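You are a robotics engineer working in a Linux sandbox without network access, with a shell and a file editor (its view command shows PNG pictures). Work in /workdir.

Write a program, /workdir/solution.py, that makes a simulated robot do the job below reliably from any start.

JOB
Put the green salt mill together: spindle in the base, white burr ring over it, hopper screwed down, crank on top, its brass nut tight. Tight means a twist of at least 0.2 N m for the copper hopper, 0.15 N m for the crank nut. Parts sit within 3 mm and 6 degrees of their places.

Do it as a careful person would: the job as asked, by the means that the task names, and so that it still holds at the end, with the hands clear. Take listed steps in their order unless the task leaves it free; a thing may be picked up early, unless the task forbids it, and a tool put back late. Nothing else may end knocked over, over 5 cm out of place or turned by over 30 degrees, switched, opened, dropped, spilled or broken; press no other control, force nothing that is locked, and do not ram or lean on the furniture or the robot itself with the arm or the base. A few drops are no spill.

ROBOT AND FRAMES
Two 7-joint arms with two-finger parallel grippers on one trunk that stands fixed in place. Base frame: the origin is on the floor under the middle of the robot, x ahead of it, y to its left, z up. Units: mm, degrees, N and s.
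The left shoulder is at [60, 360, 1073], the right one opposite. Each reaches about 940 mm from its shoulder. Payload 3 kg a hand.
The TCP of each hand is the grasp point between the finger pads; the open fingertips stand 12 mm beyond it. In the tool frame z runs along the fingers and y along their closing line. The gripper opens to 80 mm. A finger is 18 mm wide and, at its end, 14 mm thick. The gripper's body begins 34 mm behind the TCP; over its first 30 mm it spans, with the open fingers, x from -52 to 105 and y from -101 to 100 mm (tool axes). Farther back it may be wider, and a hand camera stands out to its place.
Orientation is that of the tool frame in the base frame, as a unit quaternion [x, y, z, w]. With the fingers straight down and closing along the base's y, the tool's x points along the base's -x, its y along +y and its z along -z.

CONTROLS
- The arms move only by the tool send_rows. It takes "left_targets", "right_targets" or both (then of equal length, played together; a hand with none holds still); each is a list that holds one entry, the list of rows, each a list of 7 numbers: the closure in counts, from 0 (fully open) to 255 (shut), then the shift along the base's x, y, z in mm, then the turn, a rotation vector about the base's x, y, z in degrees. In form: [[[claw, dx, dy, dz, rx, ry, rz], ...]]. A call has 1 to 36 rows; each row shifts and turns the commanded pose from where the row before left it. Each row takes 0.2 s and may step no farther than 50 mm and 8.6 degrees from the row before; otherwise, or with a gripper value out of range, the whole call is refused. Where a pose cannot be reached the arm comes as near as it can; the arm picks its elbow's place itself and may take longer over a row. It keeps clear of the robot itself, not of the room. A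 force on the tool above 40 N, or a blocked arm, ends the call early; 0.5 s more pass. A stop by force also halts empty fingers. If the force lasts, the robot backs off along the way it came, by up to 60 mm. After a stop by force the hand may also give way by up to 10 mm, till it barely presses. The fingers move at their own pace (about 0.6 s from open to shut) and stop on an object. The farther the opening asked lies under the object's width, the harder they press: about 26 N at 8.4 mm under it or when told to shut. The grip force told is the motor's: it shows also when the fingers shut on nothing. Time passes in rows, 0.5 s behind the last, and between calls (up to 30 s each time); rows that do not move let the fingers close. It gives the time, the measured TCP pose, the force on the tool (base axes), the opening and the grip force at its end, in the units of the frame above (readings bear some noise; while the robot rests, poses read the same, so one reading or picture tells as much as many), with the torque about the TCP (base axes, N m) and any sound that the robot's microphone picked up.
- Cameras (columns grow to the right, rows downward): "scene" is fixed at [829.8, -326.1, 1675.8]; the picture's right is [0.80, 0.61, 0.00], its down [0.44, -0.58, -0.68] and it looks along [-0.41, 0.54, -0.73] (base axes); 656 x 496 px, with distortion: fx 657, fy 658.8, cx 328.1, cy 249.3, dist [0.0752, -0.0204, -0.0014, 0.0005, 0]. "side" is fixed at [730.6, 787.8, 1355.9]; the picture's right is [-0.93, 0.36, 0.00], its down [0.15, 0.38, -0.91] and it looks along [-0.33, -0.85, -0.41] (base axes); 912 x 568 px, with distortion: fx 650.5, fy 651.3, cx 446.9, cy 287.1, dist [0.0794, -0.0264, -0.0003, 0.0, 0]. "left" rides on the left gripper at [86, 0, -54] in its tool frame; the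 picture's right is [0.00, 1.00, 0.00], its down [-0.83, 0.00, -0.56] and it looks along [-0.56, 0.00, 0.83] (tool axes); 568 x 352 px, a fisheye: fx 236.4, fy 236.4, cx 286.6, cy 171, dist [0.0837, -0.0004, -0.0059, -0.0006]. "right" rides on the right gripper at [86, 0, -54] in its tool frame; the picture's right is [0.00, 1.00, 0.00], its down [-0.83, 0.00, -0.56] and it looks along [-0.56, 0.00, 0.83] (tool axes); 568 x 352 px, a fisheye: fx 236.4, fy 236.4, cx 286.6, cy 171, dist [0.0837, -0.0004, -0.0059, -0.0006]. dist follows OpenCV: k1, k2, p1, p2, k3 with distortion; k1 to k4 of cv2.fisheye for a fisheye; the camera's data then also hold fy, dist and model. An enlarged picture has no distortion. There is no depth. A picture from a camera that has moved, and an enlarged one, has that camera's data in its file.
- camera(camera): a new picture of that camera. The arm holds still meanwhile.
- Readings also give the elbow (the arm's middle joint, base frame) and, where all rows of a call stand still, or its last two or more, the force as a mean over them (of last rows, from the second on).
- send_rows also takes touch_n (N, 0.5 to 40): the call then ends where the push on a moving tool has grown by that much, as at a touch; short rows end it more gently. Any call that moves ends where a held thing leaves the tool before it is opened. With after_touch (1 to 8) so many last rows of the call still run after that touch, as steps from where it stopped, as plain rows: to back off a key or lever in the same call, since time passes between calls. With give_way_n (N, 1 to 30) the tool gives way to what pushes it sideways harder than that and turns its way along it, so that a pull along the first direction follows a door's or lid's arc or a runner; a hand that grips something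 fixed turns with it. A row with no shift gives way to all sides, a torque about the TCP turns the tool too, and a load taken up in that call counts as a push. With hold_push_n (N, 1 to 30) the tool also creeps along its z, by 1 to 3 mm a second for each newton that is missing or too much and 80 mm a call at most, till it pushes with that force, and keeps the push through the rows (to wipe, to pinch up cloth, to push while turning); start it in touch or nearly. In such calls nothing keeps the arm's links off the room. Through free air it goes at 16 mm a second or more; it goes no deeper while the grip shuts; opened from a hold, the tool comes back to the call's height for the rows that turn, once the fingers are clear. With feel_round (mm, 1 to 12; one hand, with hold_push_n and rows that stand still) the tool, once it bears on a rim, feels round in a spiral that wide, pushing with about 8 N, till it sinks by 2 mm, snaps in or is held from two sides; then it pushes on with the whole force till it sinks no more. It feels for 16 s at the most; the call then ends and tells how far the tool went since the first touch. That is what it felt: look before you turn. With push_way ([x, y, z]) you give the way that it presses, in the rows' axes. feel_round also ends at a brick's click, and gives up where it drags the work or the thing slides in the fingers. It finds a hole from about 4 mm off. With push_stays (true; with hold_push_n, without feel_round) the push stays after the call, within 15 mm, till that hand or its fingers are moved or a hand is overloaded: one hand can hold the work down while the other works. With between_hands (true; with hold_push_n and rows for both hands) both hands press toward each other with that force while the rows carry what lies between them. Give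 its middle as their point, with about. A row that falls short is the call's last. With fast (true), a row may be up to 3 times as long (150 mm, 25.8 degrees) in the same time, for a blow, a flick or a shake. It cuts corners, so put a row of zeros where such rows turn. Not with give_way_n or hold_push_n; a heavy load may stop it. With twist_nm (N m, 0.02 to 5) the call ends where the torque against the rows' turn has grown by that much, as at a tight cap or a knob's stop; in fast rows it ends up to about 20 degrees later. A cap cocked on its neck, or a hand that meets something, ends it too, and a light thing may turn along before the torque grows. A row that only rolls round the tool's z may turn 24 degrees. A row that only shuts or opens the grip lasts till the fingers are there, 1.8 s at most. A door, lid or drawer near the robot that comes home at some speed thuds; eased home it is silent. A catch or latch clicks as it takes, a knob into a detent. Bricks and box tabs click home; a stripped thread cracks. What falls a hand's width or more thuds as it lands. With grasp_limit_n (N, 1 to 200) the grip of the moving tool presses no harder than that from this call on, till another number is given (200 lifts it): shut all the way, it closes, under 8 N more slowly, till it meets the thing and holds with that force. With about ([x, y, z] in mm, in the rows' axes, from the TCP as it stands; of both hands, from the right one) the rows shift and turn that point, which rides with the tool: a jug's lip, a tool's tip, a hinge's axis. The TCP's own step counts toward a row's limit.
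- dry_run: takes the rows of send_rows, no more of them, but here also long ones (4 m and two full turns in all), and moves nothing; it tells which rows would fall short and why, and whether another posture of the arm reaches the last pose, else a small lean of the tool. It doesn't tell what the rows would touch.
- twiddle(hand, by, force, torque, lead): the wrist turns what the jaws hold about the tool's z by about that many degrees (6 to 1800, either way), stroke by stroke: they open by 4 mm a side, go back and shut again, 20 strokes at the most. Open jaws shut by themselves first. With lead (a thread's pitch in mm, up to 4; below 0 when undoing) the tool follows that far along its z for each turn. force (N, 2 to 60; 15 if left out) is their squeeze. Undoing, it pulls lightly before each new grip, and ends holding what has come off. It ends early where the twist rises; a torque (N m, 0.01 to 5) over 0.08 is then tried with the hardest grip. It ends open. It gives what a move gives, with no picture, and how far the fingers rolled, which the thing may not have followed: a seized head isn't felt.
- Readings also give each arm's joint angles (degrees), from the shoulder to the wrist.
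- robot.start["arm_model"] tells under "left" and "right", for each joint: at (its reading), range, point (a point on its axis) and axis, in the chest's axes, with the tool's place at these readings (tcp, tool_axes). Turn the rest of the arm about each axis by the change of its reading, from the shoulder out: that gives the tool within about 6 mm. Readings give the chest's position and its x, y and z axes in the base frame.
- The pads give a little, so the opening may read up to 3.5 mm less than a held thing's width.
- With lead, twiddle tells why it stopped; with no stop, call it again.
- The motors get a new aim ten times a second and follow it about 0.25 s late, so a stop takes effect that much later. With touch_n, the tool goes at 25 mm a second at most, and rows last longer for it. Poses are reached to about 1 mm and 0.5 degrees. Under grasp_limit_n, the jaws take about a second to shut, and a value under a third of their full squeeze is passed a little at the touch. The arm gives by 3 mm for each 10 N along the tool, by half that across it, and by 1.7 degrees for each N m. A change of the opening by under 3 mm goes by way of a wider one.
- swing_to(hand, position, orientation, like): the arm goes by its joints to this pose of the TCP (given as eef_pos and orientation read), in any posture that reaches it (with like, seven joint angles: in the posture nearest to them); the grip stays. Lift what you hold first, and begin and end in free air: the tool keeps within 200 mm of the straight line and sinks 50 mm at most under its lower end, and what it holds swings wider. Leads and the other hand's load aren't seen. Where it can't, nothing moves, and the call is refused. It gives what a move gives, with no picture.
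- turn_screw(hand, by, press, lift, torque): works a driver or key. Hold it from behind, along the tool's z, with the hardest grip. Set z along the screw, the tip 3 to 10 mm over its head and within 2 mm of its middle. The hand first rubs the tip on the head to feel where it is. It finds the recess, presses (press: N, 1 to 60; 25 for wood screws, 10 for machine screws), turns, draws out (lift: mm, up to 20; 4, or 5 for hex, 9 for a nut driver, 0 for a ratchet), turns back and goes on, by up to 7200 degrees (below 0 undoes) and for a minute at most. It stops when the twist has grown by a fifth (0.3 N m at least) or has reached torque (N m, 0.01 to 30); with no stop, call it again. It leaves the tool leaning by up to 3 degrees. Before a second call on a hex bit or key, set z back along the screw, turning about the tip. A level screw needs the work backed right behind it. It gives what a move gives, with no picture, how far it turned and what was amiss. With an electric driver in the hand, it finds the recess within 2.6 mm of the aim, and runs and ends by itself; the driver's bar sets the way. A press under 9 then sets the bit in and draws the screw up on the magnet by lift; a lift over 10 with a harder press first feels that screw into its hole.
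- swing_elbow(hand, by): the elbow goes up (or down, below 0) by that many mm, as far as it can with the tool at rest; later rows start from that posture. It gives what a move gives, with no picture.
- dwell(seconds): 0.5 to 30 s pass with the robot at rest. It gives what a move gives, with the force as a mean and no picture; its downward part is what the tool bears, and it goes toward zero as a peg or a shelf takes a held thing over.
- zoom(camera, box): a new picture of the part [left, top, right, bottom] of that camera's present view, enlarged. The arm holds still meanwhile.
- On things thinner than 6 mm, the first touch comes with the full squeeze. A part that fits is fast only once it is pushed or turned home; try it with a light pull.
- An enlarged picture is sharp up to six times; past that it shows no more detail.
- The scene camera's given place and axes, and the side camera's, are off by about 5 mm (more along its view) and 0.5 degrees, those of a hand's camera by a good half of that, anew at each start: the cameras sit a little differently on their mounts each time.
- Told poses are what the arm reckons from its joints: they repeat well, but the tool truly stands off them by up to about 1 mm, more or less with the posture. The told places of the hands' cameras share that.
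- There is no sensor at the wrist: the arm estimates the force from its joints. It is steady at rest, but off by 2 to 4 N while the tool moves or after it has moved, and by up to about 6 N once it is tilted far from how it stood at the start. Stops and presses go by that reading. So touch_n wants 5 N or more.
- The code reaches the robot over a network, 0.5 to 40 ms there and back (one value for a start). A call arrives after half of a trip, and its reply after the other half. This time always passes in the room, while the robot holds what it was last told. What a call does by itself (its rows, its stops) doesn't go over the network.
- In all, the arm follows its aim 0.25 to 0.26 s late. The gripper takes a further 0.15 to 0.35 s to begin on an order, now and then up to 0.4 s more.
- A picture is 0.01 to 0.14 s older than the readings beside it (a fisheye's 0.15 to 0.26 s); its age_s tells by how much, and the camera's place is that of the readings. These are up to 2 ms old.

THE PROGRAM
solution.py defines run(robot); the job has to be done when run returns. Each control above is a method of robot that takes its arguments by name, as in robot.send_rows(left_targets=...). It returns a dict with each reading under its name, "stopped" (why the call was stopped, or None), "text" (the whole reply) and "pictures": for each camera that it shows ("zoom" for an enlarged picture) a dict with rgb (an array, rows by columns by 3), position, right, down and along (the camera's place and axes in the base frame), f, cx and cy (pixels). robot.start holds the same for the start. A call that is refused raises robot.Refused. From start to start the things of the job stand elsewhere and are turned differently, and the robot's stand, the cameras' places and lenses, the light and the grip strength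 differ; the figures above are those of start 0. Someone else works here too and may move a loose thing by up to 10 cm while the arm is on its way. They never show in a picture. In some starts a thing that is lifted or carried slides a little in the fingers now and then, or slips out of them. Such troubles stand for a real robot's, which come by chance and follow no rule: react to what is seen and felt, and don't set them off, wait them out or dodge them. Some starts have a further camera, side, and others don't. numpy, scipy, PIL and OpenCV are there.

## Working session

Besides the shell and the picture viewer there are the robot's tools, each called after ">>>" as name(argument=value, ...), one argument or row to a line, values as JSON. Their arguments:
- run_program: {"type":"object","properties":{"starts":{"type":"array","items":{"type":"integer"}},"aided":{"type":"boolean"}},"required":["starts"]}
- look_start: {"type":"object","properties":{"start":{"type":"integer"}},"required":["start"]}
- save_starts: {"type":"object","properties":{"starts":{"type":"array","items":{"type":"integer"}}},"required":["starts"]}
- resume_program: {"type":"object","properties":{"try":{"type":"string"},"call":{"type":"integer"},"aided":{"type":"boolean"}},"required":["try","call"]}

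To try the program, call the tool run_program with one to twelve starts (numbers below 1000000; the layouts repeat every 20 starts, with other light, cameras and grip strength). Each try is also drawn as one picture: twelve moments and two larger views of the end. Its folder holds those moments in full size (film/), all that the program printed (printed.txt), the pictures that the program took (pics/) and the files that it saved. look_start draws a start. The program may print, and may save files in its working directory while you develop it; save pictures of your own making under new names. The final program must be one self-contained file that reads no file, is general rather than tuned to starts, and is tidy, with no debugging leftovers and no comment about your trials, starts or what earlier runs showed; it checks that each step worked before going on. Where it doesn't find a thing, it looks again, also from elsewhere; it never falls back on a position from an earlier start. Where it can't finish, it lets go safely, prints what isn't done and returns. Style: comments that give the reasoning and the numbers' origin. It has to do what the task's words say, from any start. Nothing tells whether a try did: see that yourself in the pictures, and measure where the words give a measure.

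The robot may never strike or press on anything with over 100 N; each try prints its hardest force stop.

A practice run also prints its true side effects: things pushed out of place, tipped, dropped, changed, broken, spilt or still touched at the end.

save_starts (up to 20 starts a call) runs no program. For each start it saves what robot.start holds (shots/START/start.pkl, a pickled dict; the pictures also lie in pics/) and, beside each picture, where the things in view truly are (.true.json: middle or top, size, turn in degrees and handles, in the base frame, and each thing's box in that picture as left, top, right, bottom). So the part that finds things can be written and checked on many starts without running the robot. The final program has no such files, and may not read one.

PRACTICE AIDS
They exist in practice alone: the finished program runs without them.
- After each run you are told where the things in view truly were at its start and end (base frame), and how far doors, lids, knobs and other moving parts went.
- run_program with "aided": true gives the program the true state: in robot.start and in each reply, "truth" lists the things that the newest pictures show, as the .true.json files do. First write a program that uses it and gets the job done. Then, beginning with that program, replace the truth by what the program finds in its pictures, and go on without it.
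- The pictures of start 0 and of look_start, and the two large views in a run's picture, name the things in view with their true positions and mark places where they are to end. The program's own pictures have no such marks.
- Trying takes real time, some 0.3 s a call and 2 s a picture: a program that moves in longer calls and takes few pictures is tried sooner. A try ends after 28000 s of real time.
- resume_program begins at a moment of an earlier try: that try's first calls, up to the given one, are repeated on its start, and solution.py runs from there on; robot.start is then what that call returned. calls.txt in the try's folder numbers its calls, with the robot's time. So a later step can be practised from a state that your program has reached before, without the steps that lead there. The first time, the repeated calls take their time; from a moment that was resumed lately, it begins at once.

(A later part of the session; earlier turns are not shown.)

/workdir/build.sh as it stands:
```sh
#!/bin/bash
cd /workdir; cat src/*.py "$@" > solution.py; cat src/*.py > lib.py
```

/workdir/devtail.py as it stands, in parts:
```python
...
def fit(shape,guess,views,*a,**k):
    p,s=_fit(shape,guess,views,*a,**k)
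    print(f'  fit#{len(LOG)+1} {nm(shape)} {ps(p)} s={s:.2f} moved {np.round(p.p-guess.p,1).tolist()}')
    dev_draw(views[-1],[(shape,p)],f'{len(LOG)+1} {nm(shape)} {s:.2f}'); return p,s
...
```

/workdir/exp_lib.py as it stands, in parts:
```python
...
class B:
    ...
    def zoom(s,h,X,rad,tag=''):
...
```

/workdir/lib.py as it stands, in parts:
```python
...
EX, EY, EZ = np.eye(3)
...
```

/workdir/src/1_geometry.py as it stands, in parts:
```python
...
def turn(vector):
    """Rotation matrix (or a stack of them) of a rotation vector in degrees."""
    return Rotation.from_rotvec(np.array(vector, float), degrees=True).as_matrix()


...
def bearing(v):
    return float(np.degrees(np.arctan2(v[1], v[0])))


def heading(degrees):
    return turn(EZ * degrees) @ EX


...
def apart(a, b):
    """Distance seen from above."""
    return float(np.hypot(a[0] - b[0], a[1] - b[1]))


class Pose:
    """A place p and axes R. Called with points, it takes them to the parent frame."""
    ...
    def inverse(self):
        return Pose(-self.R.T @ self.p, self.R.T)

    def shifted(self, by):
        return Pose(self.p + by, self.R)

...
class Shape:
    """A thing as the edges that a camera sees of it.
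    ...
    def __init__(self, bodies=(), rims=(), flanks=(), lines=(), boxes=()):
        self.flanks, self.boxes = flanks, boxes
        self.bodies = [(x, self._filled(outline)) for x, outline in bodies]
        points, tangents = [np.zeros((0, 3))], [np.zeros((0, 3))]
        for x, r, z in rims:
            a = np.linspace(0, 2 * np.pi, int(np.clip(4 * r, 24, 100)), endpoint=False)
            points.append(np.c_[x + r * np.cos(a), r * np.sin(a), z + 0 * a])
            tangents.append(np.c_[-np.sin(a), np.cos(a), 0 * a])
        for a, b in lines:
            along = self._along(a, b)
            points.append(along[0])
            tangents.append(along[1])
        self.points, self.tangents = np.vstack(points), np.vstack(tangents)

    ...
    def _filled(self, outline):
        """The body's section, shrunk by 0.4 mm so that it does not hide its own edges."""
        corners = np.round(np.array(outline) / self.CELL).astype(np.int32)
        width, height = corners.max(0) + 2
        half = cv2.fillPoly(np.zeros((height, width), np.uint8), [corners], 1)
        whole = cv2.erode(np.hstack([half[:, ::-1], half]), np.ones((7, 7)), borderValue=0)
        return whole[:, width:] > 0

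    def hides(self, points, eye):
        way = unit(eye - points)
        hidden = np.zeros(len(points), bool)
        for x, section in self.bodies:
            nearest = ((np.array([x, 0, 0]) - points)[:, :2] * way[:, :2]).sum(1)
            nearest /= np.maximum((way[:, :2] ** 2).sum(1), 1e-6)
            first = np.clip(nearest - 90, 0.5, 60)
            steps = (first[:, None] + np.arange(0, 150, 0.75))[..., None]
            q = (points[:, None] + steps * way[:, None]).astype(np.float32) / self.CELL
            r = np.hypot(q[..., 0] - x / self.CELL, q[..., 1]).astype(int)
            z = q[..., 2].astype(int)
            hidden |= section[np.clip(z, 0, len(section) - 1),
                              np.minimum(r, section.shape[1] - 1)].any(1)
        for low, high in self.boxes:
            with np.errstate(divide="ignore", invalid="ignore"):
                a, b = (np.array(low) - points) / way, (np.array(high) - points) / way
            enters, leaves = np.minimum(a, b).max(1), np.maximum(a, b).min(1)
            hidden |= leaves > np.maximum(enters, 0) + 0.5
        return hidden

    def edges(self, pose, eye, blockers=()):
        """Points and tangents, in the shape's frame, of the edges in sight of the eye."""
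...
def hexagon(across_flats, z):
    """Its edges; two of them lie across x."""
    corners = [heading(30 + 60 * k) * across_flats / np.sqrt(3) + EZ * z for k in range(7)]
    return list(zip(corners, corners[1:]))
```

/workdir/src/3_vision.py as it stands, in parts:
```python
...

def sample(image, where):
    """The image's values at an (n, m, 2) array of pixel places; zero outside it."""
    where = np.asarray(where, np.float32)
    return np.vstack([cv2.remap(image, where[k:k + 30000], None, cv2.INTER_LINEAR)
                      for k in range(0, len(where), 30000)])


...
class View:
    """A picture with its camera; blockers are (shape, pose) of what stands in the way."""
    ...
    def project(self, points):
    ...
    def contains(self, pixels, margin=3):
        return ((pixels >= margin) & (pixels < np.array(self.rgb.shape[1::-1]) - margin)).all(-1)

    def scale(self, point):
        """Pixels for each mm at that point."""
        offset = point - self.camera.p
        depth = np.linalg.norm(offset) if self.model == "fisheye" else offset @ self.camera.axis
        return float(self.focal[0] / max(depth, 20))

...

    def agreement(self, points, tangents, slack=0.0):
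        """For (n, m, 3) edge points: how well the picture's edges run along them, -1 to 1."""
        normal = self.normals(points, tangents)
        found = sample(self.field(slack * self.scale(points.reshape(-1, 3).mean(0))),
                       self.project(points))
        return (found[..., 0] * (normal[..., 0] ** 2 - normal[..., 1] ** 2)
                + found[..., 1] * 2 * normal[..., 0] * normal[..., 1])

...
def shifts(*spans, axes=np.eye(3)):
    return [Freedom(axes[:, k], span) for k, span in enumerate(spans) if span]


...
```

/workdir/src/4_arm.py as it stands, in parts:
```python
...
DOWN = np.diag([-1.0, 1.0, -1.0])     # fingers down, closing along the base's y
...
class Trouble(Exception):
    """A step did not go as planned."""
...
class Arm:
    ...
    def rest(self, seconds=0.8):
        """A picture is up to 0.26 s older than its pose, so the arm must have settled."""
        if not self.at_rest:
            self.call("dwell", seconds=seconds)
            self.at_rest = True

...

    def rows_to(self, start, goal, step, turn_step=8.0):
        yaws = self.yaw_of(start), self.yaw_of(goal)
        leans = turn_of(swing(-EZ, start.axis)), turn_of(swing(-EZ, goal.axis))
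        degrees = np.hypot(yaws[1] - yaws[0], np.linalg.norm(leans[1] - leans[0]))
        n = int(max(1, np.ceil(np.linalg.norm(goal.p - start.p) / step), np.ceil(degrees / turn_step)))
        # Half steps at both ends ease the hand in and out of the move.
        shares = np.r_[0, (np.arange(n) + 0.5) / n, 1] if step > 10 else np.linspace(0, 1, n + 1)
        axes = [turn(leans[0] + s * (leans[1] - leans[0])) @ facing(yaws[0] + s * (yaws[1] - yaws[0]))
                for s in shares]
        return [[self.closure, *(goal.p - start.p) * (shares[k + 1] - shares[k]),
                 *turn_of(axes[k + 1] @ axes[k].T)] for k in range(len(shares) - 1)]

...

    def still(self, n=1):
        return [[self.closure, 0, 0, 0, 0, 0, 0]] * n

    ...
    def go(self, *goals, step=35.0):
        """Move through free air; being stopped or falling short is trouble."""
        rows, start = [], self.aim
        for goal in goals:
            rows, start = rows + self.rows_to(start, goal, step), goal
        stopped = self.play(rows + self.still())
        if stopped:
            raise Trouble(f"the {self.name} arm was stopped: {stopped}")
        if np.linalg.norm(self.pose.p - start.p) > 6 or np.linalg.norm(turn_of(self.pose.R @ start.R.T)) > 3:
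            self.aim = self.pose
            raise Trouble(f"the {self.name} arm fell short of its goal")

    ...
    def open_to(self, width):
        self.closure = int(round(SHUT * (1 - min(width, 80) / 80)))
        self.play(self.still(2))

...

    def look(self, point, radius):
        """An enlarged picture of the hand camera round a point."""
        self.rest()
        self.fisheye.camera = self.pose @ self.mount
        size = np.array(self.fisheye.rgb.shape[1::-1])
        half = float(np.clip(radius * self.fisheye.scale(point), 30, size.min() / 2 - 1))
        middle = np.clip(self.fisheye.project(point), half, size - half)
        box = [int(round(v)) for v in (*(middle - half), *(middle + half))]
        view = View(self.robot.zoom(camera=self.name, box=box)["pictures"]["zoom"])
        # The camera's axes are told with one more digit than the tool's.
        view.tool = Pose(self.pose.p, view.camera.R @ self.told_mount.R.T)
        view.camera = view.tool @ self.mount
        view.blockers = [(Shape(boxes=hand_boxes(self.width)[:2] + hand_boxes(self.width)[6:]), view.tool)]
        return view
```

>>> run_program(
  starts=[0],
  aided=true,
)

```text
start 0: the program ran to its end; ended at 7 s after 72 calls; force stops 0; side effects: none; picture: runs/023_start0/film.png
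truly, at the start (base frame, mm): salt mill base middle [527.0, 154.0, 953.0], turned -92.0 degrees; burr spindle middle [494.0, 262.0, 976.0], turned -29.0 degrees; burr ring middle [514.0, 5.0, 929.0], turned 69.0 degrees; mill crank middle [436.0, 176.0, 937.0], turned -89.0 degrees; copper hopper middle [589.0, 11.0, 955.0], turned 10.0 degrees; crank nut middle [603.0, 340.0, 926.0], turned -10.0 degrees; spindle block middle [597.0, 275.0, 928.0], turned -90.0 degrees
truly, at the end (base frame, mm): salt mill base middle [527.0, 154.0, 953.0], turned -92.0 degrees; burr spindle middle [494.0, 262.0, 976.0], turned -29.0 degrees; burr ring middle [514.0, 5.0, 929.0], turned 69.0 degrees; mill crank middle [436.0, 176.0, 937.0], turned -89.0 degrees; copper hopper middle [589.0, 11.0, 955.0], turned 10.0 degrees; crank nut middle [603.0, 340.0, 926.0], turned -10.0 degrees
0 mm and 20.0 degrees; another posture of the arm reaches the last pose)', 'pictures': {}}
{'stopped': None, 'text': 'left hand would fall short: row 3, 4, 5, 6, 7, 8 (row 3: joint 2, 4 at its end (1 is at the shoulder); short by 68.0 mm and 16.0 degrees; no clear posture reaches the last pose from here; it does with the tool turned by [0.0, 0.0, -15.0] degrees about the base axes)', 'left hand would fall short': 'row 3, 4, 5, 6, 7, 8 (row 3: joint 2, 4 at its end (1 is at the shoulder); short by 68.0 mm and 16.0 degrees; no clear posture reaches the last pose from here; it does with the tool turned by [0.0, 0.0, -15.0] degrees about the base axes)', 'pictures': {}}
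left [422. -77.] 567  -20:-- 0:-- 20:ok 40:ok 60:ok 80:ok 100:ok
{'stopped': None, 'text': 'left hand would fall short: row 3, 4, 5, 6, 7, 8 (row 3: joint 2, 4 at its end (1 is at the shoulder); short by 89.0 mm and 30.0 degrees; no clear posture reaches the last pose from here; it does with the tool turned by [-2.0, 30.0, 0.0] degrees about the base axes)', 'left hand would fall short': 'row 3, 4, 5, 6, 7, 8 (row 3: joint 2, 4 at its end (1 is at the shoulder); short by 89.0 mm and 30.0 degrees; no clear posture reaches the last pose from here; it does with the tool turned by [-2.0, 30.0, 0.0] degrees about the base axes)', 'pictures': {}}
{'stopped': None, 'text': 'left hand would fall short: row 3, 4, 5, 6, 7, 8 (row 3: joint 2, 4 at its end (1 is at the shoulder); short by 69.0 mm and 28.0 degrees; no clear posture reaches the last pose from here; it does with the tool turned by [6.0, 20.0, -21.0] degrees about the base axes)', 'left hand would fall short': 'row 3, 4, 5, 6, 7, 8 (row 3: joint 2, 4 at its end (1 is at the shoulder); short by 69.0 mm and 28.0 degrees; no clear posture reaches the last pose from here; it does with the tool turned by [6.0, 20.0, -21.0] degrees about the base axes)', 'pictures': {}}
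left [422. 257.] 376  -20:-- 0:-- 20:-- 40:-- 60:ok 80:ok 100:ok
left [644. -77.] 729  -20:ok 0:-- 20:ok 40:ok 60:ok 80:ok 100:--
left [644. 257.] 593  -20:ok 0:-- 20:ok 40:ok 60:ok 80:ok 100:ok
left [530.  90.] 542  -20:-- 0:-- 20:ok 40:ok 60:ok 80:ok 100:ok
right [422. -77.] 460  -20:-- 0:-- 20:-- 40:ok 60:ok 80:ok 100:ok
right [422. 257.] 715  -20:-- 0:-- 20:ok 40:ok 60:ok 80:ok 100:--
right [644. -77.] 649  -20:ok 0:-- 20:ok 40:ok 60:ok 80:ok 100:--
right [644. 257.] 850  -20:ok 0:-- 20:ok 40:ok 60:ok 80:-- 100:--
right [530.  90.] 651  -20:ok 0:-- 20:ok 40:ok 60:ok 80:ok 100:--
```

```bash
cd /workdir
python3 - <<'EOF'
s=open('src/1_geometry.py').read()
s=s.replace('''        self.flanks, self.boxes = flanks, boxes
        self.bodies = [(x, self._filled(outline)) for x, outline in bodies]
''','''        self.bodies, self.rims, self.flanks = list(bodies), list(rims), list(flanks)
        self.boxes = boxes
        self.sections = [(x, self._filled(outline)) for x, outline in bodies]
        self.cloud = self._surface()
''')
s=s.replace("for x, section in self.bodies:","for x, section in self.sections:")
s=s.replace('''    def hides(self, points, eye):''','''    def _surface(self):
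        """Points about 5 mm apart all over the solids, for judging clearance."""
        points = [np.zeros((0, 3))]
        for x, outline in self.bodies:
            for a, b in zip(outline, outline[1:] + outline[:1]):
                for r, z in np.linspace(a, b, 1 + int(np.hypot(*np.subtract(a, b)) / 5), False):
                    around = np.linspace(0, 2 * np.pi, 4 + int(1.3 * r), False)
                    points.append(np.c_[x + r * np.cos(around), r * np.sin(around), z + 0 * around])
        for low, high in self.boxes:
            points.append(list(itertools.product(np.linspace(low[0], high[0], 15),
                                                 *zip(low[1:], high[1:]))))
        return np.vstack(points)

    def topped(self, other, height):
        """This shape with another round one on the same axis, its foot at that height."""
        return Shape(
            self.bodies + [(x, [(r, z + height) for r, z in outline]) for x, outline in other.bodies],
            self.rims + [(x, r, z + height) for x, r, z in other.rims],
            self.flanks + [(x, r0, z0 + height, r1, z1 + height) for x, r0, z0, r1, z1 in other.flanks])

    def hides(self, points, eye):''')
open('src/1_geometry.py','w').write(s)
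EOF
cat > src/2_shapes.py <<'EOF'
BASE = Shape(
    bodies=[(0, [(0, 0), (54, 0), (55, 1), (55, 9), (40, 22), (32, 40), (32, 59), (25, 59),
                 (25, 69), (24, 70), (21.5, 70), (20.5, 69), (20.5, 56), (5.5, 56), (4.3, 55),
                 (4.3, 40), (0, 40)])],
    rims=[(0, 54.7, 0.8), (0, 54.9, 9.2), (0, 31.9, 59), (0, 25, 68.9), (0, 24, 70),
          (0, 21.5, 70), (0, 20.4, 68.9), (0, 20.5, 56), (0, 5.5, 56), (0, 4.3, 54.9)],
    flanks=[(0, 32, 40, 32, 59)])
SPINDLE = Shape(
    bodies=[(0, [(0, 0), (3, 0), (4, 1), (4, 13), (15, 13), (7.5, 33), (6, 33), (6, 97.6),
                 (4, 97.6), (4, 107), (3, 107), (3, 115.6), (2, 116.7), (0, 116.7)])],
    rims=[(0, 15.05, 13.1), (0, 6, 97.6), (0, 2, 116.7)],
    flanks=[(0, 4, 1, 4, 13), (0, 15, 13, 8, 33), (0, 6, 33, 6, 97.6),
            (0, 4.3, 97.6, 4.3, 106), (0, 2.9, 108, 2.9, 115)])
RING = Shape(
    bodies=[(0, [(15.5, 0), (19, 0), (20, 1), (20, 21), (19.3, 22), (16, 22), (14, 10)])],
    rims=[(0, 20, 1), (0, 20, 21), (0, 19.3, 22), (0, 15.95, 22)],
    flanks=[(0, 20, 1, 20, 21)])
HOPPER = Shape(
    bodies=[(0, [(25.5, 0), (29, 0), (29, 17), (27.5, 20), (27.5, 70), (28.5, 72), (27.8, 74),
                 (25.7, 74), (25.7, 30), (16, 14), (25.5, 12)])],
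    rims=[(0, 29, 0), (0, 28.45, 71.9), (0, 27.8, 74), (0, 25.75, 74), (0, 10.5, 74),
          (0, 6.6, 74)],
    flanks=[(0, 29, 0, 29, 17), (0, 27.45, 20, 27.45, 70)])
NUT = Shape(
    bodies=[(0, [(0, 0), (12, 0), (12, 12), (7, 17), (0, 17)])],
    rims=[(0, 12, 0.8), (0, 12, 12), (0, 7, 17)],
    flanks=[(0, 12, 1, 12, 12)])
# The spindle's upper end alone: shaft, hexagon and threaded tip.
SPINDLE_END = Shape(
    bodies=[(0, [(0, 60), (6, 60), (6, 97.6), (4.1, 97.6), (4.1, 106.5), (2.9, 107.6),
                 (2.9, 115.6), (2, 116.7), (0, 116.7)])],
    rims=[(0, 6, 97.6), (0, 2, 116.7)],
    flanks=[(0, 6, 90, 6, 97.6), (0, 2.9, 108, 2.9, 115)],
    lines=hexagon(8.1, 97.7) + hexagon(8.1, 106.7) + hexagon(6.7, 107.7)
    + [(corner, corner + 9 * EZ) for corner, _ in hexagon(8.1, 97.7)])
# The crank's frame is at its hub, x along its arm.
KNOB_X = 80.0
CRANK = Shape(
    bodies=[(0, [(4.5, 0), (11, 0), (11, 10.2), (4.5, 10.2)]),
            (KNOB_X, [(0, 4), (6.5, 4), (7, 12), (11.3, 19), (11.3, 31), (6, 37), (0, 38)])],
    boxes=[((8, -5.7, 0.3), (86.7, 5.7, 3.9))],
    rims=[(0, 10.95, 0), (0, 10.95, 10.2), (KNOB_X, 11.3, 31)],
    flanks=[(0, 10.95, 0, 10.95, 10.2), (KNOB_X, 11.3, 20, 11.3, 31)],
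    lines=hexagon(8.4, 10.2)
    + [((10, y, z), (87, y, z)) for y in (-6, 6) for z in (0, 4.2)]
    + [((87.1, -6, z), (87.1, 6, z)) for z in (0, 4.2)])


class Part:
    """A part of the mill.

    tint:  its colour against the table's as log(red / green), log(blue / green)
    seat:  how high its foot is over the table in the finished mill
    width: what the fingers close on, and grip: how far up from its foot
    lying: the tilt at which it rests on its side
    """

    def __init__(self, name, shape, tint, seat=0.0, width=0.0, grip=0.0, lying=None):
        self.name, self.shape, self.tint, self.seat = name, shape, tint, seat
        self.width, self.grip, self.lying = width, grip, lying
        self.round = not any(x for x, _ in shape.bodies)
        self.middle = (shape.cloud.min(0) + shape.cloud.max(0)) / 2
        self.radius = float(np.linalg.norm(shape.cloud - self.middle, axis=1).max())
        self.height = float(shape.cloud[:, 2].max())

    def resting(self, tilt):
        """Its pose when it rests at that tilt with its middle over the origin."""
        pose = Pose(R=turn(EY * tilt))
        return pose.shifted(-np.r_[pose(self.middle)[:2], pose(self.shape.cloud)[:, 2].min()])


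GREEN, COPPER, BRASS, PLAIN = (-0.45, -0.3), (0.4, -0.4), (0.12, -0.7), (0.0, 0.0)
# The spindle's cone stands on the pocket's floor (56), its pin 13 below; the ring is on
# that floor too; the hopper on the shoulder; the crank on the shaft's end; the nut on that.
spindle = Part("spindle", SPINDLE, PLAIN, seat=43.0, width=12, grip=86, lying=96.1)
ring = Part("burr ring", RING, PLAIN, seat=56.0, width=40, grip=14.5, lying=90)
hopper = Part("hopper", HOPPER, COPPER, seat=59.5, width=55, grip=61, lying=90.4)
crank = Part("crank", CRANK, None, seat=140.6, width=22, grip=5)
nut = Part("nut", NUT, BRASS, seat=150.8, width=24, grip=6, lying=90)
PARTS = (spindle, ring, hopper, crank, nut)

# The dark pads run from 5 mm behind the TCP to the fingertips, so their middle is here:
PAD_MIDDLE = 3.5


def pad_edges(width):
    """The outlines of both pads as the hand's camera sees them, in the tool frame."""
    lines = [((8.75, 9.3, -5.2), (8.75, 9.3, 7.8)), ((8.75, 8.15, -5.2), (-8.75, 8.15, -5.2)),
             ((-8.75, 1, -5.2), (-8.75, 8.15, -5.2)), ((8.75, 1, -5.2), (8.75, 8.15, -5.2)),
             ((8.75, 2, 9.85), (8.75, 12, 9.85))]
    return Shape(lines=[[(x, side * (width / 2 + y), z) for x, y, z in line]
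                        for line in lines for side in (-1, 1)])


# Boxes in the tool frame: the palm, the body behind it, a box on it, camera, its stalk, wrist.
PALM = [((-22, -102, -100), (22, 102, -35)), ((-32, -102, -100), (32, 102, -50))]
BODY = PALM + [((-53, -22, -86), (-22, 22, -43)), ((68, -16, -78), (106, 16, -34)),
               ((30, -8, -105), (70, 8, -68)), ((-58, -90, -300), (58, 90, -100))]


def fingers(width):
    boxes = []
    for side in (-1, 1):
        for x, y0, y1, z0, z1 in ((9, 0, 14, -5, 12), (11, 8, 27, -35, -5)):
            ys = sorted((side * (width / 2 + y0), side * (width / 2 + y1)))
            boxes.append(((-x, ys[0], z0), (x, ys[1], z1)))
    return boxes


def corners(boxes):
    return np.array([corner for low, high in boxes for corner in itertools.product(*zip(low, high))])


def gap(boxes, hand, cloud):
    """The least distance between boxes of the hand and a cloud of points."""
    points = hand.inverse()(cloud).astype(np.float32)[:, None]
    low, high = np.array(boxes, np.float32).transpose(1, 0, 2)
    outside = np.maximum(np.maximum(low - points, points - high), 0)
    return float(np.sqrt((outside ** 2).sum(2).min(initial=1e6)))
EOF
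cat >> src/3_vision.py <<'EOF'
def spots(shape, rest, view, places, is_round, step, keep):
    """The likeliest poses of a resting shape among places on the table, step mm apart."""
    # Counted from the direction to the camera, a shape looks much the same at all places.
    away = turn(EZ * np.degrees(np.arctan2(*(places - view.camera.p).T[1::-1]))[:, None])
    typical = np.argsort(np.linalg.norm(places - view.camera.p, axis=1))[len(places) // 2]
    reach = np.sqrt((rest(shape.cloud)[:, :2] ** 2).sum(1).mean())
    spins = [0] if is_round else np.linspace(0, 360, int(2 * np.pi * reach / step), False)
    models = [Pose(R=turn(EZ * spin)) @ rest for spin in spins]
    scores = []
    for model in models:
        points, tangents = shape.edges(Pose(places[typical], away[typical]) @ model, view.camera.p)
        some = slice(None, None, 1 + len(points) // (90 if is_round else 60))
        axes = away.transpose(0, 2, 1)
        scores.append(view.agreement(model(points[some]) @ axes + places[:, None],
                                     tangents[some] @ model.R.T @ axes, 0.5 * step).mean(1))
    score, spin = np.max(scores, axis=0), np.argmax(scores, axis=0)
    best = []
    while len(best) < keep and score.max() > 0:
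        k = score.argmax()
        best.append(Pose(places[k], away[k]) @ models[spin[k]])
        score[np.linalg.norm(places - places[k], axis=1) < 12] = 0
    return best


def tint_of(shape, pose, view):
    """The shape's colour against that of the table round it."""
    points = shape.cloud[::1 + len(shape.cloud) // 300]
    points = pose(points[~shape.hides(points, pose.inverse()(view.camera.p))])
    middle = np.r_[points.mean(0)[:2], points[:, 2].min()]
    around = np.array([middle + r * heading(a) for a in range(0, 360, 10) for r in (45, 70, 95)])
    colours = []
    for where in view.project(points), view.project(around):
        where = where[view.contains(where)].astype(int)
        colours.append(np.log(view.rgb[where[:, 1], where[:, 0]] + 8.0).reshape(-1, 3))
    if min(map(len, colours)) < 3:
        return np.full(2, np.inf)
    # The table is the brighter half of the surroundings; the rest is shadow, floor or things.
    table = colours[1][colours[1].sum(1) >= np.median(colours[1].sum(1))]
    own, white = (np.median(c[:, [0, 2]] - c[:, [1]], axis=0) for c in (colours[0], table))
    return own - white


EOF
python3 - <<'EOF'
s=open('/workdir/src/3_vision.py').read()
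s=s.replace('''    def agreement(self''','''    def roughness(self):
        """0 where the picture is blank or softly shaded, up to 1 on the edges of things."""
        smooth = cv2.GaussianBlur(self.tones, (0, 0), 1.2)
        slope = np.hypot(*(cv2.Sobel(smooth, cv2.CV_32F, k, 1 - k) / 8 for k in (0, 1))).max(2)
        return np.clip((slope - 3 * np.median(slope) - 0.001) / 0.005, 0, 1)

    def agreement(self''',1)
open('/workdir/src/3_vision.py','w').write(s)
s=open('/workdir/src/4_arm.py').read()
i=s.index('    def look(self')
s=s[:i]+'''    def zoom(self, middle, half):
        """An enlarged picture of the hand's camera, half pixels to each side of middle."""
        self.rest()
        size = np.array(self.fisheye.rgb.shape[1::-1])
        half = float(np.clip(half, 30, size.min() / 2 - 1))
        middle = np.clip(middle, half, size - half)
        box = [int(round(v)) for v in (*(middle - half), *(middle + half))]
        view = View(self.robot.zoom(camera=self.name, box=box)["pictures"]["zoom"])
        # The camera's axes are told with one more digit than the tool's.
        view.tool = Pose(self.pose.p, view.camera.R @ self.told_mount.R.T)
        view.camera = view.tool @ self.mount
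        view.blockers = [(Shape(boxes=PALM + fingers(self.width)), view.tool)]
        return view

    def look(self, point, radius):
        """An enlarged picture of what lies within radius mm of a point."""
        self.rest()
        self.fisheye.camera = self.pose @ self.mount
        return self.zoom(self.fisheye.project(point), radius * self.fisheye.scale(point))

    def calibrate(self):
        """The camera sits some 3 mm off its told place; the pads show by how much."""
        if not self.calibrated:
            self.open_to(80)
            view = self.look(self.pose.p, 62)
            view.blockers = []
            seen, score = fit(pad_edges(self.width), view.tool, [view], shifts(6, 6, 6))
            if score < SURE:
                raise Trouble(f"the {self.name} camera does not make out its own fingers")
            self.mount = self.mount.shifted(-view.tool.inverse()(seen.p))
            self.calibrated = True


'''
s=s.replace('''    def still(self''','''    def can_reach(self, *goals):
        rows, start = [], self.aim
        for goal in goals:
            rows, start = rows + self.rows_to(start, goal, 400, 45, eased=False), goal
        try:
            reply = self.robot.dry_run(**{self.name + "_targets": [np.array(rows).tolist()]})
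        except self.robot.Refused:
            return False
        return "fall short" not in reply["text"]

    def still(self''')
s=s.replace("def rows_to(self, start, goal, step, turn_step=8.0):","def rows_to(self, start, goal, step, turn_step=8.0, eased=False):")
s=s.replace("if step > 10 else np.linspace","if eased else np.linspace")
s=s.replace("rows + self.rows_to(start, goal, 400, 45, eased=False), goal","rows + self.rows_to(start, goal, 400, 45), goal")
s=s.replace("rows + self.rows_to(start, goal, step), goal","rows + self.rows_to(start, goal, step, eased=True), goal")
open('/workdir/src/4_arm.py','w').write(s)
s=open('/workdir/src/3_vision.py').read()
s=s.replace('''def sample(image''','''# True shapes match 0.7 to 0.95 of their edges; chance arrangements stay under 0.5.
SURE = 0.55


def sample(image''',1)
open('/workdir/src/3_vision.py','w').write(s)
EOF
cat > e13.py <<'EOF'
def run(robot):
    rd=dict(robot.start); L=Arm(robot,'left',rd); Rr=Arm(robot,'right',rd)
    T={t['name']:t for t in robot.start['truth']}
    B=np.array(T['salt mill base']['centre'],float); B[2]=918
    A,O=(L,Rr) if B[1]>0 else (Rr,L)
    O.calibrate(); O.go(Pose([330,O.side*500,1230],DOWN))
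    A.go(Pose(B+[-150,0,340],DOWN)); A.calibrate()
    for a in (L,Rr): print(a.name,'mount',np.round(a.mount.p-a.told_mount.p,2),np.round(a.mount.p,2))
    vs=[A.zoom(np.array([A.fisheye.centre[0]+dx,y]),95) for y in (95,205) for dx in(-75,75)]
    v=A.look(B+EZ*30,70); fit(BASE,Pose(B),[v],shifts(6,6,6),step=1.5)
    out=[dict(rgb=v.rgb,position=v.camera.p,right=v.camera.R[:,0],down=v.camera.R[:,1],along=v.camera.R[:,2],f=v.focal[0],cx=v.centre[0],cy=v.centre[1],tool=(v.tool.p,v.tool.R)) for v in vs]
    pickle.dump(out,open('tiles.pkl','wb'))
EOF
./build.sh devtail.py e13.py; python3 -c "import lib"
```

```text
(no output)
```

>>> run_program(
  starts=[0,1,2,3,4,5,6,7,8,9],
  aided=true,
)

```text
start 0: the program ran to its end; ended at 10 s after 13 calls; force stops 0; side effects: none; picture: runs/024_start0/film.png
truly, at the start (base frame, mm): salt mill base middle [527.0, 154.0, 953.0], turned -92.0 degrees; burr spindle middle [494.0, 262.0, 976.0], turned -29.0 degrees; burr ring middle [514.0, 5.0, 929.0], turned 69.0 degrees; mill crank middle [436.0, 176.0, 937.0], turned -89.0 degrees; copper hopper middle [589.0, 11.0, 955.0], turned 10.0 degrees; crank nut middle [603.0, 340.0, 926.0], turned -10.0 degrees; spindle block middle [597.0, 275.0, 928.0], turned -90.0 degrees
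truly, at the end (base frame, mm): salt mill base middle [527.0, 154.0, 953.0], turned -92.0 degrees; burr spindle middle [494.0, 262.0, 976.0], turned -29.0 degrees; burr ring middle [514.0, 5.0, 929.0], turned 69.0 degrees; mill crank middle [436.0, 176.0, 937.0], turned -89.0 degrees; copper hopper middle [589.0, 11.0, 955.0], turned 10.0 degrees; crank nut middle [603.0, 340.0, 926.0], turned -10.0 degrees; spindle block middle [597.0, 275.0, 928.0], turned -90.0 degrees
  fit#1 ? [547.39, -184.19, 1202.99] ax[-0.0, 0.0] yaw-180.0 s=0.84 moved [-2.6, 1.4, 0.8]
  fit#2 ? [374.79, 155.11, 1257.89] ax[-0.0, -0.0] yaw-180.0 s=0.90 moved [-2.1, 0.9, -0.1]
left mount [-2.11 -0.91 -0.11] [ 84.49  -0.71 -54.31]
right mount [-2.61 -1.41  0.79] [ 82.89  -1.01 -53.01]
  fit#3 BASE [525.94, 153.89, 917.36] ax[0.0, 0.0] yaw0.0 s=0.83 moved [-1.1, -0.1, -0.6]

start 1: the program ran to its end; ended at 10 s after 13 calls; force stops 0; side effects: none; picture: runs/024_start1/film.png
truly, at the start (base frame, mm): salt mill base middle [570.0, 63.0, 953.0], turned -93.0 degrees; burr spindle middle [561.0, 256.0, 976.0], turned -159.0 degrees; burr ring middle [491.0, -91.0, 929.0], turned 86.0 degrees; mill crank middle [507.0, 224.0, 937.0], turned 84.0 degrees; copper hopper middle [595.0, -69.0, 955.0], turned 46.0 degrees; crank nut middle [514.0, -35.0, 926.0], turned 104.0 degrees; spindle block middle [597.0, 175.0, 928.0], turned -90.0 degrees; cooling rack middle [805.0, 390.0, 927.0], turned -90.0 degrees
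truly, at the end (base frame, mm): salt mill base middle [570.0, 63.0, 953.0], turned -93.0 degrees; burr spindle middle [561.0, 256.0, 976.0], turned -159.0 degrees; burr ring middle [491.0, -91.0, 929.0], turned 86.0 degrees; mill crank middle [507.0, 224.0, 937.0], turned 84.0 degrees; copper hopper middle [595.0, -69.0, 955.0], turned 46.0 degrees; crank nut middle [514.0, -35.0, 926.0], turned 104.0 degrees; spindle block middle [597.0, 175.0, 928.0], turned -90.0 degrees
  fit#1 ? [463.27, -258.07, 1258.74] ax[-0.1, 0.1] yaw-180.0 s=0.91 moved [1.6, 0.1, 4.4]
  fit#2 ? [420.33, 62.47, 1259.8] ax[0.0, -0.0] yaw180.0 s=0.88 moved [0.1, -0.6, 1.6]
left mount [0.13 0.63 1.6 ] [ 86.63   0.33 -52.6 ]
right mount [ 1.56 -0.14  4.44] [ 88.17   0.47 -49.79]
  fit#3 BASE [570.9, 64.46, 918.55] ax[0.0, 0.0] yaw0.0 s=0.79 moved [0.9, 1.5, 0.5]

start 2: the program ran to its end; ended at 11 s after 13 calls; force stops 0; side effects: none; picture: runs/024_start2/film.png
truly, at the start (base frame, mm): salt mill base middle [488.0, 90.0, 953.0], turned -97.0 degrees; burr spindle middle [434.0, 160.0, 928.0], turned -85.0 degrees; burr ring middle [546.0, -53.0, 929.0], turned 55.0 degrees; mill crank middle [426.0, 271.0, 937.0], turned 86.0 degrees; copper hopper middle [457.0, -93.0, 955.0], turned -55.0 degrees; crank nut middle [569.0, 316.0, 926.0], turned -123.0 degrees; spindle block middle [507.0, 230.0, 928.0], turned -96.0 degrees; cooling rack middle [755.0, 440.0, 927.0], turned -90.0 degrees; dinner plate middle [745.0, 80.0, 930.0], turned -90.0 degrees
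truly, at the end (base frame, mm): salt mill base middle [488.0, 90.0, 953.0], turned -97.0 degrees; burr spindle middle [434.0, 160.0, 928.0], turned -85.0 degrees; burr ring middle [546.0, -53.0, 929.0], turned 55.0 degrees; mill crank middle [426.0, 271.0, 937.0], turned 86.0 degrees; copper hopper middle [457.0, -93.0, 955.0], turned -55.0 degrees; crank nut middle [569.0, 316.0, 926.0], turned -123.0 degrees; spindle block middle [507.0, 230.0, 928.0], turned -96.0 degrees
  fit#1 ? [578.09, -268.16, 1180.13] ax[-0.1, 0.0] yaw179.9 s=0.86 moved [0.4, -3.5, -2.9]
  fit#2 ? [339.31, 90.43, 1252.55] ax[-0.0, 0.0] yaw180.0 s=0.84 moved [1.7, 0.2, -4.8]
left mount [ 1.71 -0.23 -4.75] [ 87.91   0.27 -59.05]
right mount [ 0.4   3.46 -2.87] [ 86.81   2.49 -56.99]
  fit#3 BASE [488.06, 88.89, 917.02] ax[0.0, 0.0] yaw0.0 s=0.70 moved [0.1, -1.1, -1.0]

start 3: the program ran to its end; ended at 11 s after 13 calls; force stops 0; side effects: none; picture: runs/024_start3/film.png
truly, at the start (base frame, mm): salt mill base middle [644.0, -77.0, 953.0], turned 118.0 degrees; burr spindle middle [686.0, 188.0, 976.0], turned -86.0 degrees; burr ring middle [560.0, -223.0, 929.0], turned -66.0 degrees; mill crank middle [592.0, 35.0, 937.0], turned -5.0 degrees; copper hopper middle [686.0, -213.0, 955.0], turned 41.0 degrees; crank nut middle [604.0, 88.0, 926.0], turned 10.0 degrees; spindle block middle [697.0, 75.0, 928.0], turned -90.0 degrees
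truly, at the end (base frame, mm): salt mill base middle [644.0, -77.0, 953.0], turned 118.0 degrees; burr spindle middle [686.0, 188.0, 976.0], turned -86.0 degrees; burr ring middle [560.0, -223.0, 929.0], turned -66.0 degrees; mill crank middle [592.0, 35.0, 937.0], turned -5.0 degrees; copper hopper middle [686.0, -213.0, 955.0], turned 41.0 degrees; crank nut middle [604.0, 88.0, 926.0], turned 10.0 degrees; spindle block middle [697.0, 75.0, 928.0], turned -90.0 degrees
  fit#1 ? [608.86, 116.46, 1240.78] ax[0.0, 0.0] yaw-180.0 s=0.81 moved [1.7, -1.7, 2.0]
  fit#2 ? [492.18, -81.72, 1259.23] ax[0.0, 0.0] yaw-180.0 s=0.83 moved [-1.9, -4.3, 0.8]
left mount [1.66 1.74 1.98] [ 87.86   1.54 -52.42]
right mount [-1.92  4.32  0.83] [ 84.38   4.92 -53.57]
  fit#3 BASE [645.32, -76.98, 918.38] ax[0.0, 0.0] yaw0.0 s=0.79 moved [1.3, 0.0, 0.4]

start 4: the program ran to its end; ended at 12 s after 13 calls; force stops 0; side effects: none; picture: runs/024_start4/film.png
truly, at the start (base frame, mm): salt mill base middle [618.0, -67.0, 953.0], turned -85.0 degrees; burr spindle middle [618.0, 145.0, 976.0], turned -21.0 degrees; burr ring middle [500.0, -11.0, 929.0], turned -110.0 degrees; mill crank middle [545.0, 90.0, 937.0], turned -71.0 degrees; copper hopper middle [615.0, -228.0, 955.0], turned 115.0 degrees; crank nut middle [537.0, -188.0, 926.0], turned -43.0 degrees; spindle block middle [647.0, 75.0, 928.0], turned -90.0 degrees; cooling rack middle [855.0, 290.0, 927.0], turned -90.0 degrees; dinner plate middle [845.0, -70.0, 930.0], turned -90.0 degrees
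truly, at the end (base frame, mm): salt mill base middle [618.0, -67.0, 953.0], turned -85.0 degrees; burr spindle middle [618.0, 145.0, 976.0], turned -21.0 degrees; burr ring middle [500.0, -11.0, 929.0], turned -110.0 degrees; mill crank middle [545.0, 90.0, 937.0], turned -71.0 degrees; copper hopper middle [615.0, -228.0, 955.0], turned 115.0 degrees; crank nut middle [537.0, -188.0, 926.0], turned -43.0 degrees; spindle block middle [647.0, 75.0, 928.0], turned -90.0 degrees
  fit#1 ? [631.02, 161.24, 1195.75] ax[0.0, 0.0] yaw180.0 s=0.87 moved [3.9, -1.9, -3.1]
  fit#2 ? [465.79, -66.46, 1255.52] ax[-0.0, 0.0] yaw180.0 s=0.85 moved [-1.7, 0.6, -2.3]
left mount [ 3.92  1.86 -3.05] [ 90.02   2.16 -57.55]
right mount [-1.71 -0.64 -2.28] [ 84.09  -1.24 -56.28]
  fit#3 BASE [618.64, -66.85, 917.45] ax[0.0, 0.0] yaw0.0 s=0.62 moved [0.6, 0.2, -0.6]

start 5: the program ran to its end; ended at 11 s after 13 calls; force stops 0; side effects: none; picture: runs/024_start5/film.png
truly, at the start (base frame, mm): salt mill base middle [511.0, -8.0, 953.0], turned -102.0 degrees; burr spindle middle [482.0, 93.0, 976.0], turned -17.0 degrees; burr ring middle [393.0, -15.0, 929.0], turned 74.0 degrees; mill crank middle [424.0, 236.0, 937.0], turned -128.0 degrees; copper hopper middle [486.0, -130.0, 955.0], turned -98.0 degrees; crank nut middle [562.0, 243.0, 926.0], turned 72.0 degrees; spindle block middle [547.0, 125.0, 928.0], turned -90.0 degrees; cooling rack middle [755.0, 340.0, 927.0], turned -90.0 degrees; dinner plate middle [745.0, -20.0, 930.0], turned -90.0 degrees
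truly, at the end (base frame, mm): salt mill base middle [511.0, -8.0, 953.0], turned -102.0 degrees; burr spindle middle [482.0, 93.0, 976.0], turned -17.0 degrees; burr ring middle [393.0, -15.0, 929.0], turned 74.0 degrees; mill crank middle [424.0, 236.0, 937.0], turned -128.0 degrees; copper hopper middle [486.0, -130.0, 955.0], turned -98.0 degrees; crank nut middle [562.0, 243.0, 926.0], turned 72.0 degrees; spindle block middle [547.0, 125.0, 928.0], turned -90.0 degrees
  fit#1 ? [589.16, 251.01, 1231.88] ax[-0.0, -0.0] yaw180.0 s=0.85 moved [-6.4, -2.2, 5.7]
  fit#2 ? [361.7, -12.56, 1252.41] ax[-0.0, 0.0] yaw-180.0 s=0.86 moved [0.8, -4.7, -5.5]
left mount [-6.44  2.19  5.68] [ 79.46   2.19 -48.62]
right mount [ 0.79  4.66 -5.49] [ 87.59   4.46 -59.89]
  fit#3 BASE [511.96, -8.25, 918.38] ax[0.0, 0.0] yaw0.0 s=0.73 moved [1.0, -0.2, 0.4]

start 6: the program ran to its end; ended at 11 s after 13 calls; force stops 0; side effects: none; picture: runs/024_start6/film.png
truly, at the start (base frame, mm): salt mill base middle [422.0, 50.0, 953.0], turned -42.0 degrees; burr spindle middle [530.0, 202.0, 976.0], turned 27.0 degrees; burr ring middle [555.0, -190.0, 929.0], turned 56.0 degrees; mill crank middle [438.0, 178.0, 937.0], turned -20.0 degrees; copper hopper middle [489.0, -102.0, 955.0], turned 25.0 degrees; crank nut middle [463.0, -180.0, 926.0], turned -124.0 degrees; spindle block middle [547.0, 125.0, 928.0], turned -90.0 degrees; cooling rack middle [755.0, 340.0, 927.0], turned -90.0 degrees; dinner plate middle [745.0, -20.0, 930.0], turned -90.0 degrees; kitchen roll middle [945.0, -135.0, 1033.0], turned -90.0 degrees
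truly, at the end (base frame, mm): salt mill base middle [422.0, 50.0, 953.0], turned -42.0 degrees; burr spindle middle [530.0, 202.0, 976.0], turned 27.0 degrees; burr ring middle [555.0, -190.0, 929.0], turned 56.0 degrees; mill crank middle [438.0, 178.0, 937.0], turned -20.0 degrees; copper hopper middle [489.0, -102.0, 955.0], turned 25.0 degrees; crank nut middle [463.0, -180.0, 926.0], turned -124.0 degrees; spindle block middle [547.0, 125.0, 928.0], turned -90.0 degrees
  fit#1 ? [605.93, -302.45, 1242.25] ax[0.0, -0.1] yaw-180.0 s=0.85 moved [2.1, 3.3, -1.2]
  fit#2 ? [272.65, 50.52, 1261.5] ax[0.0, 0.1] yaw180.0 s=0.81 moved [0.7, 0.2, 3.4]
left mount [ 0.75 -0.22  3.4 ] [ 87.55   0.29 -50.8 ]
right mount [ 2.13 -3.25 -1.24] [ 87.73  -3.26 -55.34]
  fit#3 BASE [422.23, 50.47, 916.66] ax[0.0, 0.0] yaw0.0 s=0.79 moved [0.2, 0.5, -1.3]

start 7: the program ran to its end; ended at 10 s after 13 calls; force stops 0; side effects: none; picture: runs/024_start7/film.png
truly, at the start (base frame, mm): salt mill base middle [576.0, 70.0, 953.0], turned 89.0 degrees; burr spindle middle [499.0, 178.0, 976.0], turned -60.0 degrees; burr ring middle [471.0, -40.0, 929.0], turned 5.0 degrees; mill crank middle [489.0, 234.0, 937.0], turned 176.0 degrees; copper hopper middle [570.0, -51.0, 955.0], turned 67.0 degrees; crank nut middle [527.0, -126.0, 926.0], turned 50.0 degrees; spindle block middle [597.0, 175.0, 928.0], turned -90.0 degrees; cooling rack middle [805.0, 390.0, 927.0], turned -90.0 degrees; dinner plate middle [795.0, 30.0, 930.0], turned -90.0 degrees
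truly, at the end (base frame, mm): salt mill base middle [576.0, 70.0, 953.0], turned 89.0 degrees; burr spindle middle [499.0, 178.0, 976.0], turned -60.0 degrees; burr ring middle [471.0, -40.0, 929.0], turned 5.0 degrees; mill crank middle [489.0, 234.0, 937.0], turned 176.0 degrees; copper hopper middle [570.0, -51.0, 955.0], turned 67.0 degrees; crank nut middle [527.0, -126.0, 926.0], turned 50.0 degrees; spindle block middle [597.0, 175.0, 928.0], turned -90.0 degrees
  fit#1 ? [494.16, -236.87, 1238.93] ax[0.0, 0.0] yaw-180.0 s=0.86 moved [-0.6, -3.5, 3.0]
  fit#2 ? [425.54, 72.12, 1257.82] ax[0.0, 0.0] yaw180.0 s=0.86 moved [0.2, 1.5, -0.2]
left mount [ 0.24 -1.52 -0.18] [ 86.04  -1.32 -54.78]
right mount [-0.64  3.47  3.03] [ 85.86   2.67 -51.17]
  fit#3 BASE [575.37, 69.87, 915.54] ax[0.0, 0.0] yaw0.0 s=0.72 moved [-0.6, -0.1, -2.5]

start 8: the program ran to its end; ended at 11 s after 13 calls; force stops 0; side effects: none; picture: runs/024_start8/film.png
truly, at the start (base frame, mm): salt mill base middle [485.0, 257.0, 953.0], turned 2.0 degrees; burr spindle middle [616.0, 358.0, 976.0], turned 78.0 degrees; burr ring middle [507.0, 15.0, 929.0], turned -31.0 degrees; mill crank middle [504.0, 420.0, 937.0], turned -68.0 degrees; copper hopper middle [597.0, 66.0, 955.0], turned 44.0 degrees; crank nut middle [582.0, 166.0, 926.0], turned 111.0 degrees; spindle block middle [597.0, 275.0, 928.0], turned -90.0 degrees
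truly, at the end (base frame, mm): salt mill base middle [485.0, 257.0, 953.0], turned 2.0 degrees; burr spindle middle [616.0, 358.0, 976.0], turned 78.0 degrees; burr ring middle [507.0, 15.0, 929.0], turned -31.0 degrees; mill crank middle [504.0, 420.0, 937.0], turned -68.0 degrees; copper hopper middle [597.0, 66.0, 955.0], turned 44.0 degrees; crank nut middle [582.0, 166.0, 926.0], turned 111.0 degrees; spindle block middle [597.0, 275.0, 928.0], turned -90.0 degrees
  fit#1 ? [516.63, -74.71, 1280.48] ax[0.0, 0.0] yaw-180.0 s=0.87 moved [3.4, 2.6, 3.7]
  fit#2 ? [337.53, 256.62, 1255.05] ax[0.0, 0.0] yaw-180.0 s=0.87 moved [2.3, -0.1, -2.7]
left mount [ 2.33  0.08 -2.65] [ 88.43   0.38 -56.65]
right mount [ 3.43 -2.59  3.68] [ 88.93  -3.19 -50.82]
  fit#3 BASE [484.02, 256.88, 915.8] ax[0.0, 0.0] yaw0.0 s=0.66 moved [-1.0, -0.1, -2.2]

start 9: the program ran to its end; ended at 11 s after 13 calls; force stops 0; side effects: none; picture: runs/024_start9/film.png
truly, at the start (base frame, mm): salt mill base middle [580.0, -27.0, 953.0], turned -82.0 degrees; burr spindle middle [471.0, 150.0, 976.0], turned 176.0 degrees; burr ring middle [496.0, -150.0, 929.0], turned 165.0 degrees; mill crank middle [517.0, 141.0, 937.0], turned -87.0 degrees; copper hopper middle [598.0, -148.0, 955.0], turned 72.0 degrees; crank nut middle [569.0, 190.0, 926.0], turned 85.0 degrees; spindle block middle [597.0, 125.0, 928.0], turned -90.0 degrees
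truly, at the end (base frame, mm): salt mill base middle [580.0, -27.0, 953.0], turned -82.0 degrees; burr spindle middle [471.0, 150.0, 976.0], turned 176.0 degrees; burr ring middle [496.0, -150.0, 929.0], turned 165.0 degrees; mill crank middle [517.0, 141.0, 937.0], turned -87.0 degrees; copper hopper middle [598.0, -148.0, 955.0], turned 72.0 degrees; crank nut middle [569.0, 190.0, 926.0], turned 85.0 degrees; spindle block middle [597.0, 125.0, 928.0], turned -90.0 degrees
  fit#1 ? [549.72, 132.46, 1277.1] ax[0.0, 0.1] yaw180.0 s=0.89 moved [2.2, 0.2, -1.7]
  fit#2 ? [428.03, -23.73, 1260.31] ax[-0.0, 0.0] yaw-179.9 s=0.85 moved [-1.9, 3.7, 1.7]
left mount [ 2.22 -0.16 -1.7 ] [ 88.82  -0.15 -56.1 ]
right mount [-1.86 -3.68  1.71] [ 83.93  -2.91 -52.99]
  fit#3 BASE [580.61, -26.06, 917.79] ax[0.0, 0.0] yaw0.0 s=0.74 moved [0.6, 0.9, -0.2]
```

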